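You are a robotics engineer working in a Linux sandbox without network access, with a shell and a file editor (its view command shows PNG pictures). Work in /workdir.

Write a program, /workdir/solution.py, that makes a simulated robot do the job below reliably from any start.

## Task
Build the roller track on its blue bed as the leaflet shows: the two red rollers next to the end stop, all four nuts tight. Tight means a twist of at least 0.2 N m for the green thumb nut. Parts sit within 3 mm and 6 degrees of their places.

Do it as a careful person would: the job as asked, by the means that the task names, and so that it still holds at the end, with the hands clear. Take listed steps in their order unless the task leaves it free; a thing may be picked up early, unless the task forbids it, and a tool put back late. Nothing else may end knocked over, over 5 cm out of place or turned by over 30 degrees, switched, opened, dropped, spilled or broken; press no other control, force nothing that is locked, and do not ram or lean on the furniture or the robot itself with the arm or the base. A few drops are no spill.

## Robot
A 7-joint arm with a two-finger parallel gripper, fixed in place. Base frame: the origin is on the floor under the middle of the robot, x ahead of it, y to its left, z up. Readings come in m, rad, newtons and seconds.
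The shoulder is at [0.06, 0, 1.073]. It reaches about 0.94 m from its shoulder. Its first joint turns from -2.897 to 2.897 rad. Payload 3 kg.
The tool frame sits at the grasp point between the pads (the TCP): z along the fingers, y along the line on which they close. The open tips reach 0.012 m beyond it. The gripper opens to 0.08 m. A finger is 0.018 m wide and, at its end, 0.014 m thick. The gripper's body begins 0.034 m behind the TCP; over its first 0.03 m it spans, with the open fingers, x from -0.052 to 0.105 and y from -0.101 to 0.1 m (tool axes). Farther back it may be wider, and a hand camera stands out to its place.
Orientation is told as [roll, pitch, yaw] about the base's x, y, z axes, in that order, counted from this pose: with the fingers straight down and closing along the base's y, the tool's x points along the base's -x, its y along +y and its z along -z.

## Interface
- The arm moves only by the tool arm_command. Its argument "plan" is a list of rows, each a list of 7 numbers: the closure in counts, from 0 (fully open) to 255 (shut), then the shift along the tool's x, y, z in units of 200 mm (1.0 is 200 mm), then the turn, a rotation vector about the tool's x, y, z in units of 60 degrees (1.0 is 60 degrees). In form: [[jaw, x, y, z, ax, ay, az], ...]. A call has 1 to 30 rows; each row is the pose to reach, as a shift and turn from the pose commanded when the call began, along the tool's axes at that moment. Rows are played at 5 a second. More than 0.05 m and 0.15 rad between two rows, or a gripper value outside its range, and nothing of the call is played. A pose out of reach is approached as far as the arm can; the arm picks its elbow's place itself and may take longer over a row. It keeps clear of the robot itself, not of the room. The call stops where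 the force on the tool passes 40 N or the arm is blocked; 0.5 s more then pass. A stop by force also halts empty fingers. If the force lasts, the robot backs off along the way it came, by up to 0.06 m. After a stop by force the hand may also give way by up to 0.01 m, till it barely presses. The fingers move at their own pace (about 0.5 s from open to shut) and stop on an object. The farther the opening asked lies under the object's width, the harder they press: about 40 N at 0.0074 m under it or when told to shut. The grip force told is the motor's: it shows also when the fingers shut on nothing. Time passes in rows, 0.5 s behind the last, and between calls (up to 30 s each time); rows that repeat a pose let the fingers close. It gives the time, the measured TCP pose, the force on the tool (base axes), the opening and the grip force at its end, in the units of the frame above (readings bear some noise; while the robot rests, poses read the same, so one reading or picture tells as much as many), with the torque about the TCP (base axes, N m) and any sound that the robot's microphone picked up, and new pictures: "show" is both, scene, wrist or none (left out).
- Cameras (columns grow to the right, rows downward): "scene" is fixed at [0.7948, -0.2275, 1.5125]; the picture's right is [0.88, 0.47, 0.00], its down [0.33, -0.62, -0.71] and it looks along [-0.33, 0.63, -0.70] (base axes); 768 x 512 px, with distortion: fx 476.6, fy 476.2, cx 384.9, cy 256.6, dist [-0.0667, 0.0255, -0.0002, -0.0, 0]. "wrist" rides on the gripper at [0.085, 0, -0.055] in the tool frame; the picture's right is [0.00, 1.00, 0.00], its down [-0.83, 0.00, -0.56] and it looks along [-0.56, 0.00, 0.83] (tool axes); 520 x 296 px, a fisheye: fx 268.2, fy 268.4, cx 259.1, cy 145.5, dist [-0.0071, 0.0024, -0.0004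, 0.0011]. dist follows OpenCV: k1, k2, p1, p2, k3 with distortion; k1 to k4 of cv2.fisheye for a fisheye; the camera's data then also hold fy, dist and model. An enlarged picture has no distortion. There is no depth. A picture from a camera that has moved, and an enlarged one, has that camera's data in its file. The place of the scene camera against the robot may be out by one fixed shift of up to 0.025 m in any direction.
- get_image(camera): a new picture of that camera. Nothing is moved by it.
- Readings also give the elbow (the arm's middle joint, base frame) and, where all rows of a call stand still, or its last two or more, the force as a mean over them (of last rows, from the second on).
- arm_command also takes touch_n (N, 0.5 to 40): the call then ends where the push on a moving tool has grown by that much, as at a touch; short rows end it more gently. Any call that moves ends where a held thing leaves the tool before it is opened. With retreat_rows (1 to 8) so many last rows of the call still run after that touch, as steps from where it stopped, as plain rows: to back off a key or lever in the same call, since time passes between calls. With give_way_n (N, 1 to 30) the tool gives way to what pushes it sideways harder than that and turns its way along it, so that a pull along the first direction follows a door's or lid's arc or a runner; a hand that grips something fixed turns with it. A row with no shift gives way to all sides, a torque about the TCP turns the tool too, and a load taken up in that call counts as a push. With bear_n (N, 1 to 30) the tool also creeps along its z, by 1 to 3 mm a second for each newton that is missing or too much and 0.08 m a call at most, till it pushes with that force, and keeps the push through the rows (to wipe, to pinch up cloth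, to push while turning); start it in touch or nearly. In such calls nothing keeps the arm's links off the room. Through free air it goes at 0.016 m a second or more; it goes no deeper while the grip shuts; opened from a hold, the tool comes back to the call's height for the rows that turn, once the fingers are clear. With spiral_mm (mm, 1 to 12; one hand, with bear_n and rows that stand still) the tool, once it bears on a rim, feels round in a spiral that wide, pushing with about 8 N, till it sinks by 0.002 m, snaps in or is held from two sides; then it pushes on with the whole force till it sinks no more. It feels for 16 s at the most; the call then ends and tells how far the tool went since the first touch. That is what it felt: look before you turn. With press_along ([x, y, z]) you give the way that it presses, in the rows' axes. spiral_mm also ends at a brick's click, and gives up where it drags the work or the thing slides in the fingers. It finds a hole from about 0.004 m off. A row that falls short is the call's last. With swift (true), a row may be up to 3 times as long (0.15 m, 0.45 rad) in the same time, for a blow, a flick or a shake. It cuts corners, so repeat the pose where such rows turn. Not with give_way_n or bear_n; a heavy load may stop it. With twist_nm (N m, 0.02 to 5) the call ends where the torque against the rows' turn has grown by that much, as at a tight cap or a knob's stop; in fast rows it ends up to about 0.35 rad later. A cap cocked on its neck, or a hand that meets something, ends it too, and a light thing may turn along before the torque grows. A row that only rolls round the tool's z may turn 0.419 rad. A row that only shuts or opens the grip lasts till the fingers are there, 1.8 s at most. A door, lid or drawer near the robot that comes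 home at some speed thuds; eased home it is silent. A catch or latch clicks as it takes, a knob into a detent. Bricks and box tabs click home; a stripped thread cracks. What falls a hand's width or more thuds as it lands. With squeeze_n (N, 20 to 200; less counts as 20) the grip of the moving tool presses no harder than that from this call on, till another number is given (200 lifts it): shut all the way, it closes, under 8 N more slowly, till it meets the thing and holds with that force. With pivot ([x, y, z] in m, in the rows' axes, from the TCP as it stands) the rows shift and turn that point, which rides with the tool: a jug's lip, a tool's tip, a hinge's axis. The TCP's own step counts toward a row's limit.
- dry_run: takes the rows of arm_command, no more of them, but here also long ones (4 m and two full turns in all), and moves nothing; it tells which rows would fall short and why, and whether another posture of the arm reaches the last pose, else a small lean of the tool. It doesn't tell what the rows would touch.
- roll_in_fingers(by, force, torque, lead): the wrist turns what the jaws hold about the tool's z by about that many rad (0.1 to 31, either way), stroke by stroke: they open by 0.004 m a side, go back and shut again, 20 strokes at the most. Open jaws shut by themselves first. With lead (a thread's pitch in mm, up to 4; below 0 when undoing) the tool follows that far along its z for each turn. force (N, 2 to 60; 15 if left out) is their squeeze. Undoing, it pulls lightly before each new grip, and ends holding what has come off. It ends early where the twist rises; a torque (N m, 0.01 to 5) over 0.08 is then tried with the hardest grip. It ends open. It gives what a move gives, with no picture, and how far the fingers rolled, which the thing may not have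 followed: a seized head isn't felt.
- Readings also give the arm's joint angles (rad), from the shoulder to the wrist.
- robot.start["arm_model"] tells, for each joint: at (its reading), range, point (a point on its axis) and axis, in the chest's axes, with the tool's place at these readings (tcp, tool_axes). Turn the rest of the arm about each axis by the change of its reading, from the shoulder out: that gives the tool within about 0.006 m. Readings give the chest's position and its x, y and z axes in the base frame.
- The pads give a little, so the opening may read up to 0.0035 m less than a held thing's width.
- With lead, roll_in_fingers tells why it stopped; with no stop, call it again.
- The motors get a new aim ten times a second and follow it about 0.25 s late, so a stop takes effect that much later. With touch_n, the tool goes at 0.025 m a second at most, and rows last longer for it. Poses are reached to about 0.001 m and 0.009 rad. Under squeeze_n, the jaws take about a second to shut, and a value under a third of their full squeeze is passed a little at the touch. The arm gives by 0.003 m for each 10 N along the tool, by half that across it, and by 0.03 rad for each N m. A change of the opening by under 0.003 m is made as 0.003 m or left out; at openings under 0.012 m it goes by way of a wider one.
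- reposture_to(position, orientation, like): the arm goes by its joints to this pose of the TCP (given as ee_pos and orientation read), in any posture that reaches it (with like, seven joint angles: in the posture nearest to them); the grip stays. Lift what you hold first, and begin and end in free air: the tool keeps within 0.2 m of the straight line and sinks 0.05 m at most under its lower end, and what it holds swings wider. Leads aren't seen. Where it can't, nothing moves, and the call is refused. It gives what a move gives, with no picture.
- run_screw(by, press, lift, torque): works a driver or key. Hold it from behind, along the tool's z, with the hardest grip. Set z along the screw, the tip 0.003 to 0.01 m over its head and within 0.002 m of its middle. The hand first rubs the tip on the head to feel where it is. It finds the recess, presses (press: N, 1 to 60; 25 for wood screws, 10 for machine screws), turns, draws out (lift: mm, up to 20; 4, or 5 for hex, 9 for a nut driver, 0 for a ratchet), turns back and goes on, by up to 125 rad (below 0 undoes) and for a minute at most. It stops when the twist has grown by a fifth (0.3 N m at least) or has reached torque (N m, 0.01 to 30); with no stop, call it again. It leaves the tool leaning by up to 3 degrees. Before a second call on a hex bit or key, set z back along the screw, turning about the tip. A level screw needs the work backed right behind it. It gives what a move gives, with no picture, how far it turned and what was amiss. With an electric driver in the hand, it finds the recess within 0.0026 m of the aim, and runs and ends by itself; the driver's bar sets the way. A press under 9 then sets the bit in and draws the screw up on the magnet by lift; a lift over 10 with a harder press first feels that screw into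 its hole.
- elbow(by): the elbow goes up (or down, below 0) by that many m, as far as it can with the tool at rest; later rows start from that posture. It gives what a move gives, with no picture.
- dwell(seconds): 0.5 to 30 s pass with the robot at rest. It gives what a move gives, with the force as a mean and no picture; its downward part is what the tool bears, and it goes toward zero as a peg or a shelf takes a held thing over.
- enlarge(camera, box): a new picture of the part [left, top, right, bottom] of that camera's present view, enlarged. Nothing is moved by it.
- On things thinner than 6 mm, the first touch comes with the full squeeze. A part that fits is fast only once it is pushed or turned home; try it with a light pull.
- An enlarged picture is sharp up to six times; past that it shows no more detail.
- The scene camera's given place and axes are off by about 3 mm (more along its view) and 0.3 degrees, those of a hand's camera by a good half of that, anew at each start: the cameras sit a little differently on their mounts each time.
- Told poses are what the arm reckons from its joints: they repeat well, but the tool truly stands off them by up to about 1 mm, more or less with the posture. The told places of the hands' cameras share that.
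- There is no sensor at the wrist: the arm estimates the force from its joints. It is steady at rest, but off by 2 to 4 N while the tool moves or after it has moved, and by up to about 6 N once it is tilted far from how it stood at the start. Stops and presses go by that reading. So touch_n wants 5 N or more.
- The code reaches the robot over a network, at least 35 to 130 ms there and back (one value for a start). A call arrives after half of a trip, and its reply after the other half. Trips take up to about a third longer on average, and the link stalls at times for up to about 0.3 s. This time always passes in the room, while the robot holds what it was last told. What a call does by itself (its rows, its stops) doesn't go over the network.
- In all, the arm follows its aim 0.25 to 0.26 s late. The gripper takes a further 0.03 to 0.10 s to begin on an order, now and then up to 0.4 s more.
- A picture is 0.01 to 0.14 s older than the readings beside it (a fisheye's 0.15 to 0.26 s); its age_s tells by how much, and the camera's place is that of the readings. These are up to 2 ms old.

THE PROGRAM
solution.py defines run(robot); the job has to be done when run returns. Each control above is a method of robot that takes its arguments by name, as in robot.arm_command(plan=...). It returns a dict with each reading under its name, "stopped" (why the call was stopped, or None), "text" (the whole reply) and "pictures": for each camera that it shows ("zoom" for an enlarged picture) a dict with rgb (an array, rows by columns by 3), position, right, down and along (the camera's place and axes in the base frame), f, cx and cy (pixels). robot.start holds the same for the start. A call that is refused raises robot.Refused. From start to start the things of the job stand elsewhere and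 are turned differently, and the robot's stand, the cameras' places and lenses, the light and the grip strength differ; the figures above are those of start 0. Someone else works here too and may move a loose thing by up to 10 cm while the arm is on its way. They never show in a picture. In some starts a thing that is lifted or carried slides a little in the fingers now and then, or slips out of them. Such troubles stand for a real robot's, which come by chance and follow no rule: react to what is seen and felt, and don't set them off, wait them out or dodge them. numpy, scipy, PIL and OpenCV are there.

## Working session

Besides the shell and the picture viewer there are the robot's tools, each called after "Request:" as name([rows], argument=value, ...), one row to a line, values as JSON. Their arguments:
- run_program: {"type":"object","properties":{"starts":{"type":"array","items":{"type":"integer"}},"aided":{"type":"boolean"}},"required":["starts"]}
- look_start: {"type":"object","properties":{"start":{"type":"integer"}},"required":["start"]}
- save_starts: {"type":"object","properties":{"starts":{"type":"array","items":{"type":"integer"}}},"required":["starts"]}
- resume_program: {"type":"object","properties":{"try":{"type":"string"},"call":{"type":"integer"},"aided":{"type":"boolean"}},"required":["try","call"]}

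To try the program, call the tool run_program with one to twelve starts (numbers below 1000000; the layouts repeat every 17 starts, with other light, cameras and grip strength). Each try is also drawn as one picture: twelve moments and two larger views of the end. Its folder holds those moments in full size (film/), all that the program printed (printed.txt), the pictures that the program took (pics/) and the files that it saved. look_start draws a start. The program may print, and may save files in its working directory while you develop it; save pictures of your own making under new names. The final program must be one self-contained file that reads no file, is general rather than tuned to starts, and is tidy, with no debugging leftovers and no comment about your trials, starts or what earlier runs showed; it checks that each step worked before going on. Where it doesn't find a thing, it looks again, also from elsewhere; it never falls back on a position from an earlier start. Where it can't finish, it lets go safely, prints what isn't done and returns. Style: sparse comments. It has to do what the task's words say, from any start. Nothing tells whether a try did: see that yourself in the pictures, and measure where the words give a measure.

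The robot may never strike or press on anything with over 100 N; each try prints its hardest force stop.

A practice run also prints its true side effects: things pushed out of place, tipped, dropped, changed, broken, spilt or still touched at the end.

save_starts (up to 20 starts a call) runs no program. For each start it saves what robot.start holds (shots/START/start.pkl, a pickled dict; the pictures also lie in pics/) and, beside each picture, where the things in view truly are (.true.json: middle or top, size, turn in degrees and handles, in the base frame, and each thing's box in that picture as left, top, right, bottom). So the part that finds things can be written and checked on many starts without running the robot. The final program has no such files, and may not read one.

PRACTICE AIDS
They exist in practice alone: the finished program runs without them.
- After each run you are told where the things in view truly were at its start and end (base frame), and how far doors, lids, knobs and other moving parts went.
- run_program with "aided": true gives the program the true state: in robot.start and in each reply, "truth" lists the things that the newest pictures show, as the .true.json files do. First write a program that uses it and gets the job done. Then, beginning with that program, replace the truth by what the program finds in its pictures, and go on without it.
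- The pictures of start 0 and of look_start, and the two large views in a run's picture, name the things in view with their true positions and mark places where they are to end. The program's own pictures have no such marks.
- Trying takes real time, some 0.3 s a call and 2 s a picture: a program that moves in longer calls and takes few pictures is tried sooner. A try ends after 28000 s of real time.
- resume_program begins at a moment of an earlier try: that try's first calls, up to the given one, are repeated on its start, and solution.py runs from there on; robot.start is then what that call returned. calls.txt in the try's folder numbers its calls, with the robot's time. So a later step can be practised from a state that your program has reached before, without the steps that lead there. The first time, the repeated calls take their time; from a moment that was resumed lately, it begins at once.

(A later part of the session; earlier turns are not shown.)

```bash
cd /workdir; ls; wc -l src/*; cat build.sh
```

```text
__pycache__
build.sh
dev
pics
runs
shots
solution.py
src
start0
tmp
   64 src/10_head.py
  145 src/20_arm.py
   54 src/30_view.py
  232 src/40_shapes.py
  108 src/50_fit.py
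  113 src/55_chart.py
   46 src/60_eye.py
   67 src/65_room.py
  117 src/70_grasps.py
  154 src/75_bench.py
  211 src/80_hand.py
  223 src/85_job.py
 1534 total
#!/bin/bash
# usage: build.sh [dev tails...]
cd /workdir; cat src/*.py "$@" > solution.py; python3 -m py_compile solution.py && wc -l solution.py
```

```bash
cd /workdir; cat src/10_head.py src/20_arm.py src/30_view.py
```

```text
"""Builds the roller track: rollers, keeper bars, spacers, guide rails, nuts, end stop."""
import copy
import functools
import itertools
import math
from dataclasses import dataclass

import cv2
import numpy as np
from scipy.ndimage import gaussian_filter1d
from scipy.optimize import least_squares
from scipy.spatial import cKDTree
from scipy.spatial.transform import Rotation

MM = 0.001
X, Y, Z = np.eye(3)
DOWN = np.diag([-1.0, 1.0, -1.0])
SHOULDER = np.array([0.06, 0.0, 1.073])
NOMINAL_BENCH = 0.74


def turn(vector):
    return Rotation.from_rotvec(vector).as_matrix()


def rotvec(matrix):
    return Rotation.from_matrix(matrix).as_rotvec()


def heading(angle):
    return np.array([math.cos(angle), math.sin(angle), 0.0])


def angle_of(vector):
    return math.atan2(vector[1], vector[0])


def azimuth(point):
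    return angle_of(point - SHOULDER)


def wrap(angle, period=2 * math.pi):
    return (angle + period / 2) % period - period / 2


def flat(vector):
    return math.hypot(vector[0], vector[1])


def unit(vectors):
    return vectors / np.maximum(np.linalg.norm(vectors, axis=-1, keepdims=True), 1e-12)


def lean_of(axes):
    return math.acos(np.clip(-axes[2, 2], -1, 1))


def both_ways(*amounts):
    return [0.0, *(sign * amount for amount in amounts for sign in (1, -1))]


def tool_axes(yaw, roll=0.0, pitch=0.0):
    return turn(yaw * Z) @ DOWN @ turn(roll * X) @ turn(pitch * Y)


# ---------------------------------------------------------------- arm

class Trouble(Exception):
    """A step did not work out; the caller may look again and retry."""


YAW_RANGE = (-1.85, 3.4)
ROW_STEP, ROW_TURN = 0.045, 0.14


def split_axes(axes):
    """The tool's lean from the vertical, as a rotation vector, and its yaw."""
    hinge = np.cross(-Z, axes[:, 2])
    lean = unit(hinge) * math.atan2(np.linalg.norm(hinge), -axes[2, 2])
    return lean, angle_of(-(turn(-lean) @ axes)[:, 0])


def wrist_yaw(pos, axes):
    middle = sum(YAW_RANGE) / 2
    return middle + wrap(split_axes(axes)[1] - azimuth(pos) - middle)


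def spare_reach(pos, axes):
    """How much farther the wrist could stretch at this pose of the tool."""
    along = axes[:, 2]
    outward = heading(azimuth(pos - 0.207 * along))
    wrist = pos - 0.207 * along - 0.088 * unit(outward - (outward @ along) * along)
    return 0.719 - np.linalg.norm(wrist - SHOULDER)


def reachable(pos, axes, margin=0.008):
    return (spare_reach(pos, axes) >= margin and flat(pos - SHOULDER) > 0.3
            and YAW_RANGE[0] <= wrist_yaw(pos, axes) <= YAW_RANGE[1])


def straight(start, end, step=ROW_STEP, turn_step=ROW_TURN):
    shift, spin = end[0] - start[0], rotvec(start[1].T @ end[1])
    count = max(1, math.ceil(max(np.linalg.norm(shift) / step, np.linalg.norm(spin) / turn_step)))
    return [(start[0] + shift * k / count, start[1] @ turn(spin * k / count)) for k in range(1, count + 1)]


def swing(start, end):
    """Poses along an arc round the shoulder, with the wrist turning inside its range."""
    def polar(pos, axes):
        lean = turn(-azimuth(pos) * Z) @ split_axes(axes)[0]
        return np.array([flat(pos - SHOULDER), azimuth(pos), pos[2], wrist_yaw(pos, axes), lean[0], lean[1]])

    def pose(radius, bearing, height, yaw, *lean):
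        pos = SHOULDER * [1, 1, 0] + radius * heading(bearing) + height * Z
        return pos, turn(bearing * Z) @ turn([*lean, 0.0]) @ tool_axes(yaw)

    first, last = polar(*start), polar(*end)
    change = last - first
    length = math.hypot(change[0], change[1] * max(first[0], last[0]), change[2])
    spin = math.hypot(change[1] + change[3], flat(change[4:]) + abs(change[1]) * max(flat(first[4:]), flat(last[4:])))
    count = max(1, math.ceil(max(length / ROW_STEP, spin / ROW_TURN)))
    return [pose(*(first + change * k / count)) for k in range(1, count + 1)]


class Arm:
    """Moves in the base frame. Rows count from the commanded pose, so that is tracked."""

    def __init__(self, robot):
        self.robot = robot
        self.jaw = 0.0
        self.read(robot.start)
        self.aim = self.pos, self.axes

    def read(self, reply):
        self.reply = reply
        self.pos = np.array(reply["ee_pos"], float)
        self.axes = Rotation.from_euler("xyz", reply["orientation"]).as_matrix() @ DOWN
        self.opening = float(reply["opening"])
        self.force = np.array(reply["ft_force"], float)
        return reply

    def ask(self, name, **arguments):
        try:
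            return getattr(self.robot, name)(**arguments)
        except self.robot.Refused as refusal:
            raise Trouble(f"{name} was refused: {refusal}") from refusal

    def play(self, poses, **options):
        """Runs through the poses; returns why the arm stopped, or None."""
        while poses:
            origin, axes = self.aim
            rows = []
            for pos, target in poses[:30]:
                spin = rotvec(axes.T @ target)
                rows.append([self.jaw, *(axes.T @ (pos - origin) / 0.2), *(spin * 3 / math.pi)])
                if np.linalg.norm(spin) > 2.8:
                    break
            reply = self.read(self.ask("arm_command", plan=np.array(rows, float).tolist(), **options))
            if reply["stopped"]:
                self.aim = self.pos, self.axes
                if "left the tool" in reply["stopped"]:
                    raise Trouble("the part slipped out of the fingers")
                return reply["stopped"]
            self.aim, poses = poses[len(rows) - 1], poses[len(rows):]
        return None

    def free(self, poses, settle=3):
        """A move through free air. At rest there, the readings correct the tracked aim."""
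        stopped = self.play(poses + poses[-1:] * settle)
        if stopped:
            raise Trouble(f"the arm was stopped: {stopped}")
        if settle:
            shift, spin = self.pos - self.aim[0], rotvec(self.axes @ self.aim[1].T)
            if np.linalg.norm(shift) > 1.1 * MM or np.linalg.norm(spin) > 0.01:
                self.aim = self.pos, self.axes

    def move(self, pos, axes=None, settle=3, step=ROW_STEP, turn_step=ROW_TURN):
        end = np.asarray(pos, float), self.aim[1] if axes is None else axes
        self.free(straight(self.aim, end, step, turn_step), settle)

    def trim(self, pos, axes, tries=3):
        """Repeats a short move until the tool reads as squarely over the pose as its steps allow."""
        for _ in range(tries):
            if flat(pos - self.pos) < 0.65 * MM and np.abs(rotvec(axes @ self.axes.T)).max() < 0.0055:
                return
            self.aim = self.pos, self.axes
            self.move(pos, axes)

    def feel(self, pos, axes=None, force=6.0):
        """Moves slowly to the pose unless something is touched; returns whether it was."""
        end = np.asarray(pos, float), self.aim[1] if axes is None else axes
        return bool(self.play(straight(self.aim, end, 0.005, 0.03) + [end] * 2, touch_n=force))

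    def screw(self, angle, step=0.4, feed=0.0, **options):
        """Turns clockwise round the upright, sinking by feed for each radian; returns whether it was stopped."""
        pos, axes = self.aim
        down, step = (axes[:, 2], step) if lean_of(axes) < 0.03 else (-Z, min(step, ROW_TURN))
        angles = np.linspace(0, angle, 1 + math.ceil(abs(angle) / step))[1:]
        return bool(self.play([(pos + feed * part * down, turn(part * down) @ axes) for part in angles], **options))

    def press_and_search(self):
        """Bears down gently and feels round for the way in."""
        self.play([self.aim] * 3, bear_n=8.0, spiral_mm=3.0, press_along=(-self.aim[1][2]).tolist())
        self.aim = self.pos, self.axes

    def set_opening(self, opening, **options):
        self.jaw = float(np.clip(255 * (1 - opening / 0.08), 0, 255))
        self.play([self.aim] * 3, **options)
        return self.opening

# ---------------------------------------------------------------- pictures

def sample(image, pixels):
    """Bilinear values of the image at pixel places of any shape."""
    places = pixels.reshape(-1, 2).astype(np.float32)
    count = len(places)
    places = np.pad(places, ((0, -count % 1024 if count else 1024), (0, 0))).reshape(-1, 1024, 2)
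    values = cv2.remap(image, places, None, cv2.INTER_LINEAR, borderMode=cv2.BORDER_REPLICATE)
    return values.reshape(-1, *image.shape[2:])[:count].reshape(pixels.shape[:-1] + image.shape[2:])


class View:
    """A picture with its camera. Mount corrects the camera's told pose; blinds block its sight."""

    def __init__(self, picture):
        self.rgb = picture["rgb"]
        self.size = np.array(self.rgb.shape[1::-1])
        self.focal = np.array([picture["f"], picture.get("fy", picture["f"])])
        self.centre = np.array([picture["cx"], picture["cy"]]) - 0.5
        self.model, self.dist = picture.get("model"), picture.get("dist")
        left, _, right = np.linalg.svd(np.c_[picture["right"], picture["down"], picture["along"]])
        self.told = np.array(picture["position"], float), left @ right
        self.blinds = []
        self.remount(np.zeros(6))

    def remount(self, mount):
        self.eye = self.told[0] + self.told[1] @ mount[:3]
        self.axes = self.told[1] @ turn(mount[3:])

    def project(self, points):
        local = (points - self.eye) @ self.axes
        across, depth = local[..., :2], local[..., 2:]
        radius = np.maximum(np.linalg.norm(across, axis=-1, keepdims=True), 1e-9)
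        if self.model == "fisheye":
            angle = np.arctan2(radius, depth)
            scale = angle * np.polyval([*self.dist[::-1], 1.0], angle ** 2) / radius
        else:
            scale = 1 / np.maximum(depth, 1e-6)
            if self.dist is not None:
                scale = scale * np.polyval([self.dist[1], self.dist[0], 1.0], np.minimum((radius * scale) ** 2, 2.0))
        return across * scale * self.focal + self.centre

    def frames(self, points, border=3):
        pixels = self.project(points)
        return ((pixels >= border) & (pixels <= self.size - 1 - border)).all(axis=-1)

    def pixel_size(self, points):
        return np.linalg.norm(points - self.eye, axis=-1) / self.focal[0]

    def tones(self, blur):
        """Log brightness, red against green and blue against green."""
        red, green, blue = np.moveaxis(np.log(cv2.GaussianBlur(self.rgb.astype(np.float32), (0, 0), blur) + 4), 2, 0)
        return np.dstack([(red + green + blue) / 3, red - green, blue - green])
```

```bash
cd /workdir; cat src/40_shapes.py src/50_fit.py
```

```text
# ---------------------------------------------------------------- shapes (given in mm)

def line(start, end, most=120):
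    start, end = np.array(start) * MM, np.array(end) * MM
    count = int(np.clip(round(np.linalg.norm(end - start) / MM), 2, most))
    points = start + (np.arange(count)[:, None] + 0.5) / count * (end - start)
    return np.c_[points, np.tile(unit(end - start), (count, 1))]


def ring(centre, radius, axis=2):
    angles = np.linspace(0, 2 * math.pi, max(28, round(7 * radius)), endpoint=False)[:, None]
    first, second = np.eye(3)[[(axis + 1) % 3, (axis + 2) % 3]]
    points = (np.array(centre) + radius * (np.cos(angles) * first + np.sin(angles) * second)) * MM
    return np.c_[points, np.cos(angles) * second - np.sin(angles) * first]


class Solid:
    """A box or, with an axis, the cylinder that fits in it."""

    def __init__(self, low, high, axis=None):
        self.low, self.high = np.sort([low, high], axis=0) * MM
        self.centre, self.half = (self.low + self.high) / 2, (self.high - self.low) / 2
        self.axis = axis
        if axis is not None:
            self.across, self.radius = 1 - np.eye(3)[axis], self.half[axis - 1]

    def hides(self, eye, points, grow):
        rays = points - eye
        with np.errstate(all="ignore"):
            first, second = (self.low - grow - eye) / rays, (self.high + grow - eye) / rays
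            near, far = np.minimum(first, second).max(axis=1), np.maximum(first, second).min(axis=1)
            if self.axis is not None:
                offset, rays = (eye - self.centre) * self.across, rays * self.across
                square, middle = (rays ** 2).sum(axis=1), -rays @ offset
                root = np.sqrt(middle ** 2 - square * (offset @ offset - (self.radius + grow) ** 2))
                near, far = np.maximum(near, (middle - root) / square), np.minimum(far, (middle + root) / square)
            return (near < far) & (near < 1) & (far > 0)

    def creases(self):
        low, high = self.low / MM, self.high / MM
        if self.axis is not None:
            ends = [np.where(self.across, self.centre / MM, end) for end in (low, high)]
            return [ring(end, self.radius / MM, self.axis) for end in ends]
        corners = list(itertools.product(*zip(low, high)))
        return [line(a, b) for a, b in itertools.combinations(corners, 2) if np.count_nonzero(np.subtract(a, b)) == 1]

    def flanks(self, eye):
        """The two lines along which a cylinder turns away from the eye."""
        along, toward = 1 - self.across, (eye - self.centre) * self.across
        near = min(self.radius / np.linalg.norm(toward), 1.0)
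        sideways = np.cross(along, unit(toward)) * math.sqrt(1 - near ** 2)
        middles = [self.centre + self.radius * (near * unit(toward) + sign * sideways) for sign in (1, -1)]
        return [line((middle - along * self.half) / MM, (middle + along * self.half) / MM, 50) for middle in middles]

    def skin(self, spacing):
        steps = [np.linspace(-half, half, 1 + math.ceil(2 * half / spacing)) for half in self.half]
        faces = [np.stack(np.meshgrid(*[s[[0, -1]] if k == axis else s for k, s in enumerate(steps)]), -1).reshape(-1, 3)
                 for axis in range(3)]
        points = np.vstack(faces)
        if self.axis is not None:
            radii = np.linalg.norm(points * self.across, axis=1, keepdims=True)
            points = np.where(self.across, points * self.radius / np.maximum(radii, self.radius), points)
        return self.centre + points


def block(length, width, height):
    return Solid((-length / 2, -width / 2, -height / 2), (length / 2, width / 2, height / 2))


def post(x, y, radius, foot, top):
    return Solid((x - radius, y - radius, foot), (x + radius, y + radius, top), axis=2)


def shaft(radius, start, end):
    return Solid((start, -radius, -radius), (end, radius, radius), axis=0)


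def bores(radius, height, places=(0,)):
    return [ring((x, 0, z), radius) for x in places for z in (-height / 2, height / 2)]


class Kind:
    """A sort of thing: its colour, its solids, and the edges by which it is known.

    The finger tips reach to depth under its middle; the jaws open by slack beyond its width.
    A bar that lies on edge is a sort of its own, with the flat bar as its usual one.
    """

    def __init__(self, name, colour, solids, marks=(), creased=None, depth=0.0, slack=0.0, usual=None):
        self.name, self.colour, self.solids, self.usual = name, colour, solids, usual or self
        creases = [edge for solid in (solids if creased is None else creased) for edge in solid.creases()]
        self.edges = np.vstack([np.empty((0, 6)), *marks, *creases])
        self.skin = np.vstack([solid.skin(2 * MM) for solid in solids])
        self.cloud = self.skin[np.unique(np.floor(self.skin / (3 * MM) + 0.5), axis=0, return_index=True)[1]]
        self.half = solids[0].half
        self.extent = np.abs(self.skin).max(axis=0)
        self.width, self.depth, self.slack = 2 * self.half[1], depth * MM, slack * MM


def roller_kind(name, colour):
    body = shaft(14, -55, 55)
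    shoulders, ends = ([shaft(radius, side * start, side * end) for side in (-1, 1) for radius, start, end in steps]
                       for steps in ([(12.5, 55, 56.5)], [(9.5, 56.5, 59.7), (3, 59.7, 76)]))
    marks = [ring((side * 56.5, 0, 0), 12.5, axis=0) for side in (-1, 1)]
    return Kind(name, colour, [body, *shoulders, *ends], marks, creased=[body, *ends], depth=9, slack=9)


def edge_kind(bar):
    length, width, height = 2 * bar.half / MM
    marks = [ring((x, side * height / 2, 0), 3.75, axis=1) for x in (-142, 142) for side in (-1, 1)]
    return Kind(bar.name, bar.colour, [block(length, height, width)], marks, depth=1, slack=8, usual=bar)


RACK_AXIS, STICK_HEIGHT = 24 * MM, 10 * MM
SLOTS = (-115, -69, -23, 23, 69, 115)
STUDS = ((-142, -68), (-142, 68), (142, -68), (142, 68))
PINS = ((173.2, -30), (173.2, 30))
WALL_TOP, STUD_TOP = 38, 87


def bed_kind():
    walls = [Solid((-155, side * 61, 8), (155, side * 75, WALL_TOP)) for side in (-1, 1)]
    plates = [Solid((-155, -75, 0), (-122.5, 75, 8)), Solid((122.5, -75, 0), (187.8, 75, 8))]
    posts = [post(x, y, 3, WALL_TOP, STUD_TOP - 1) for x, y in STUDS] + [post(x, y, 4, 8, WALL_TOP - 1) for x, y in PINS]
    marks = [ring((x, y, STUD_TOP - chamfer), 2 + chamfer) for x, y in STUDS for chamfer in (0, 1)]
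    marks += [ring((x, y, WALL_TOP - chamfer), 3 + chamfer) for x, y in PINS for chamfer in (0, 1)]
    breaks = [-155, *(slot + side * 5.5 for slot in SLOTS for side in (-1, 1)), 155]
    for y in (-75, -61, 61, 75):
        marks += [line((start, y, WALL_TOP), (end, y, WALL_TOP)) for start, end in zip(breaks[::2], breaks[1::2])]
        marks += [line((x, y, 8), (x, y, WALL_TOP)) for x in (-155, 155)]
    for side in (-1, 1):
        marks += [line((x, side * 61, WALL_TOP), (x, side * 75, WALL_TOP)) for x in breaks]
        marks += [line((155, side * 75, 8), (187.8, side * 75, 8))]
    marks += [line((x, -y, 8), (x, y, 8)) for x, y in ((-155, 61), (187.8, 75))]
    return Kind("bed", "blue", walls + plates + posts, marks, creased=[])


BED = bed_kind()
STEEL = roller_kind("steel roller", "grey")
RED = roller_kind("red roller", "red")
KEEPER = Kind("keeper bar", "grey", [block(310, 14, 6)], bores(3.75, 6, (-142, 142)), depth=8, slack=6)
RAIL = Kind("guide rail", "yellow", [block(310, 14, 12)], bores(3.75, 12, (-142, 142)), depth=9, slack=6)
SPACER = Kind("spacer", "grey", [post(0, 0, 7, -9, 9)], bores(3.5, 18), depth=7.5, slack=12)
NUT = Kind("thumb nut", "green", [post(0, 0, 13, -7, 7)], bores(3.3, 14) + bores(7.5, 14), depth=5.5, slack=12)
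STOP = Kind("end stop", "black", [block(100, 22, 60)], bores(4.75, 60, (-30, 30)), depth=-10, slack=14)
LEAFLET = Kind("leaflet", "paper", [Solid((-215, 0, -0.5), (215, 307, 0))], [line((-215, 2, 0), (215, 2, 0))])
CRADLE = Kind("rack", None, [Solid((-73, -28, -24), (73, 28, -18)), Solid((-73, -28, -24), (-61, 28, 4)),
                             Solid((61, -28, -24), (73, 28, 4))], creased=[])
STICKS = Kind("sticks", None, [Solid((side * 75, -26, -10), (side * 95, 26, 0)) for side in (-1, 1)], creased=[])
ON_EDGE = {bar: edge_kind(bar) for bar in (KEEPER, RAIL)}
ROLLERS, BARS, RINGS = (STEEL, RED), (*ON_EDGE, *ON_EDGE.values()), (SPACER, NUT)


@dataclass(eq=False)
class Part:
    kind: Kind
    pos: np.ndarray
    axes: np.ndarray

    def world(self, points):
        return self.pos + np.asarray(points) @ self.axes.T

    def at(self, *millimetres):
        return self.world(np.array(millimetres) * MM)

    def local(self, points):
        return (points - self.pos) @ self.axes

    def moved(self, twist):
        return Part(self.kind, self.pos + twist[:3], turn(twist[3:]) @ self.axes)

    def placed(self, pos, axes):
        """This part, given in some frame, once that frame has the pose."""
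        return Part(self.kind, pos + axes @ self.pos, axes @ self.axes)

    def seen_from(self, pos, axes):
        return Part(self.kind, (self.pos - pos) @ axes, axes.T @ self.axes)

    def hides(self, eye, points, grow):
        eye, points = self.local(eye), self.local(points)
        return np.any([solid.hides(eye, points, grow) for solid in self.kind.solids], axis=0)

    def outline(self, view, others=(), most=400):
        """The edge points that the view shows, with their directions, in the part's own frame."""
        eye = self.local(view.eye)
        flanks = [edge for solid in self.kind.solids if solid.axis is not None for edge in solid.flanks(eye)]
        edges = np.vstack([self.kind.edges, *flanks])
        points = self.world(edges[:, :3])
        lowest = self.world(self.kind.skin[::7])[:, 2].min()
        edges = edges[view.frames(points, 6) & (points[:, 2] > lowest + 1.5 * MM)]
        edges = edges[~self.hides(view.eye, self.world(edges[:, :3]), -0.25 * MM)]
        edges = edges[::1 + len(edges) // (2 * most)]
        edges = edges[~hidden(view, self.world(edges[:, :3]), others, 0.7 * MM)]
        return edges[::1 + len(edges) // most]


def hidden(view, points, others, grow):
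    """Which of the points lie behind the view's blinds or the other things."""
    rays = points - view.eye
    found = np.zeros(len(points), bool)
    for other in (*view.blinds, *others):
        apart = np.linalg.norm(np.cross(unit(rays), other.pos - view.eye), axis=1)
        if (apart < np.linalg.norm(other.kind.extent) + grow).any():
            found |= other.hides(view.eye, points, grow)
    return found


@functools.lru_cache(maxsize=None)
def hand_kind(gap):
    """The fingers and the palm, as far as they come into the hand camera's pictures."""
    solids = [Solid((-9.5, side * gap, top), (9.5, side * (gap + thick), tip))
              for side in (-1, 1) for top, tip, thick in ((-6, 12.5, 15), (-15, -6, 21), (-34, -15, 27))]
    return Kind("hand", None, solids + [Solid((-20, -100, -44), (20, 100, -34))], creased=[])


def hand_at(pos, axes, opening):
    return Part(hand_kind(round(opening / MM) / 2), pos, axes)


def seat(kind, x, y, z, yaw=0.0):
    return Part(kind, np.array([x, y, z]) * MM, turn(yaw * Z))


# The leaflet's steps, as places on the bed. Its x runs toward the end stop.
SEATS = ([seat(STEEL, x, 0, 34, math.pi / 2) for x in SLOTS[:4]]
         + [seat(RED, x, 0, 34, math.pi / 2) for x in SLOTS[4:]]
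         + [seat(KEEPER, 0, y, 41) for y in (-68, 68)]
         + [seat(SPACER, x, y, 53) for x, y in STUDS]
         + [seat(RAIL, 0, y, 68) for y in (-68, 68)]
         + [seat(NUT, x, y, 81) for x, y in STUDS]
         + [seat(STOP, PINS[0][0], 0, 38, math.pi / 2)])

# ---------------------------------------------------------------- fitting shapes to pictures

def edge_normals(view, part, edges):
    points = part.world(edges[:, :3])
    pixels = view.project(points)
    along = unit(view.project(points + 1e-4 * edges[:, 3:] @ part.axes.T) - pixels)
    return points, pixels, along[:, ::-1] * [1, -1]


def match_edges(view, part, edges, reach):
    """For each model edge point the picture's edge across it: pixel, normal and contrast."""
    points, pixels, normals = edge_normals(view, part, edges)
    reach = max(2.5, reach / np.median(view.pixel_size(points)))
    offsets = np.linspace(-reach - 3, reach + 3, 41)
    step = offsets[1] - offsets[0]
    across = pixels[:, None] + offsets[:, None] * normals[:, None]
    image = view.rgb.astype(np.float32)
    profiles = np.mean([sample(image, across + side * normals[:, None, ::-1] * [1, -1]) for side in (-2, -1, 0, 1, 2)], axis=0)
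    slope = np.linalg.norm(gaussian_filter1d(profiles, max(1.0 / step, 0.8), axis=1, order=1), axis=2)
    slope *= 3 / max(step, 0.3) ** 0.5 / step ** 0.5 / (profiles.mean(axis=(1, 2))[:, None] + 12)
    peaks = (slope[:, 1:-1] >= slope[:, :-2]) & (slope[:, 1:-1] >= slope[:, 2:])
    best = 1 + (np.sqrt(slope[:, 1:-1]) * peaks * np.exp(-(offsets[1:-1] / reach) ** 2)).argmax(axis=1)
    before, peak, after = (slope[np.arange(len(best)), best + k] for k in (-1, 0, 1))
    offset = offsets[best] + step * np.clip(0.5 * (before - after) / np.minimum(before - 2 * peak + after, -1e-9), -1, 1)
    return pixels + offset[:, None] * normals, normals, peak


def edge_evidence(view, part, edges, twists, blur):
    """How well the picture's edges follow the outline after each of the twists."""
    points, _, normals = edge_normals(view, part, edges)
    blur = max(0.8, blur / np.median(view.pixel_size(points)))
    image = cv2.GaussianBlur(view.rgb.astype(np.float32), (0, 0), blur)
    down, right = np.gradient(image, axis=(0, 1)) * (2.5 * blur / (image.mean(axis=2, keepdims=True) + 12))
    tensor = np.dstack([(right * right).sum(axis=2), (right * down).sum(axis=2), (down * down).sum(axis=2)])
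    places = points + twists[:, None, :3] + np.cross(twists[:, None, 3:], points - part.pos)
    found = sample(tensor.astype(np.float32), view.project(places))
    across = (found * np.c_[normals[:, 0] ** 2, 2 * normals.prod(axis=1), normals[:, 1] ** 2]).sum(axis=2)
    along = found[..., 0] + found[..., 2] - across
    strength = np.maximum(np.sqrt(np.maximum(across, 0)) - np.sqrt(np.maximum(along, 0)), 0)
    return (strength / (strength + 0.25)).sum(axis=1)


def freedoms(shift, spin=(0, 0, 0), axes=np.eye(3)):
    """The twists, one to a row, by which a pose may be off: mm along and degrees about the axes."""
    twists = np.zeros((6, 6))
    twists[:3, :3], twists[3:, 3:] = (axes * shift).T * MM, (axes * np.radians(spin)).T
    return twists[np.any(twists, axis=1)]


def rough_fits(start, sights, free, finest, count):
    """The likeliest amounts of the freedoms, from grids that get finer and finer."""
    arms = np.vstack([edges[:, :3] for _, edges in sights]) @ start.axes.T
    sweeps = np.linalg.norm(free[:, None, :3] + np.cross(free[:, None, 3:], arms), axis=2).max(axis=1)
    found, ranges = [np.zeros(len(free))], 2.0 * sweeps * (sweeps >= np.sort(sweeps)[-3:][0])
    while ranges.max() > 1.5 * finest:
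        step = max(finest, ranges.max() / 6)
        steps = [np.arange(-int(span / step), int(span / step) + 1) * step / max(sweep, 1e-9) for span, sweep in zip(ranges, sweeps)]
        grid, peaks = np.array(list(itertools.product(*steps))), []
        for amounts in found:
            scores = sum(edge_evidence(view, start.moved(amounts @ free), edges, grid @ free, 0.6 * step) for view, edges in sights)
            scores *= 1 - 0.015 * ((grid + amounts) ** 2).sum(axis=1)
            for _ in range(count // len(found)):
                best = grid[scores.argmax()]
                peaks.append(amounts + best)
                scores[(np.abs(grid - best) * sweeps).max(axis=1) < 1.5 * step] = 0
        found, ranges = peaks, np.minimum(ranges, 1.4 * step)
    return found


def refine(start, amounts, views, free, others, finest):
    for reach in (2.0, 1.2, 0.8, 0.6):
        part, rows, misses, scales, contrasts = start.moved(amounts @ free), [], [], [], []
        for view in views:
            edges = part.outline(view, others)
            if len(edges):
                pixels, normals, contrast = match_edges(view, part, edges, reach * finest)
                points = part.world(edges[:, :3])
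                here, size = view.project(points), view.pixel_size(points)
                nudged = view.project(points + 0.01 * (free[:, None, :3] + np.cross(free[:, None, 3:], points - part.pos)))
                rows.append((((nudged - here) * normals).sum(axis=2) * size).T / 0.01)
                misses.append(((pixels - here) * normals).sum(axis=1) * size)
                scales.append(np.maximum(0.2 * MM, 0.7 * size))
                contrasts.append(contrast)
        if not rows:
            return part, 0.0
        rows, misses, scales, contrasts = map(np.concatenate, (rows, misses, scales, contrasts))
        change = np.zeros(len(free))
        for width in (2.0 * reach, 1.5 * reach, max(reach, 1.0)):
            weights = np.clip(contrasts / 0.3 - 0.15, 0, 1) / (1 + ((misses - rows @ change) / scales / width) ** 2)
            weights *= 0.04 / scales ** 2
            change = np.linalg.solve(rows.T * weights @ rows + np.eye(len(free)), rows.T * weights @ misses - amounts)
        amounts = amounts + change
    return start.moved(amounts @ free), float(np.mean((np.abs(misses - rows @ change) < 2 * scales) & (contrasts > 0.1)))


def best_of(fits):
    return max(fits, key=lambda found: found[1], default=(None, 0.0))


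def fit(part, views, free, others=()):
    """The part moved onto the views' edges, and the share of its outline that they bear out."""
    sights = [(view, edges) for view in views if len(edges := part.outline(view, others, 200)) > 10]
    if not sights:
        return part, 0.0
    finest = max(0.8 * MM, 1.2 * min(view.pixel_size(part.world(edges[:, :3])).mean() for view, edges in sights))
    guesses = rough_fits(part, sights, free, finest, 4 if part.kind.colour == "grey" else 1)
    return best_of(refine(part, amounts, [view for view, _ in sights], free, others, finest) for amounts in guesses)
```

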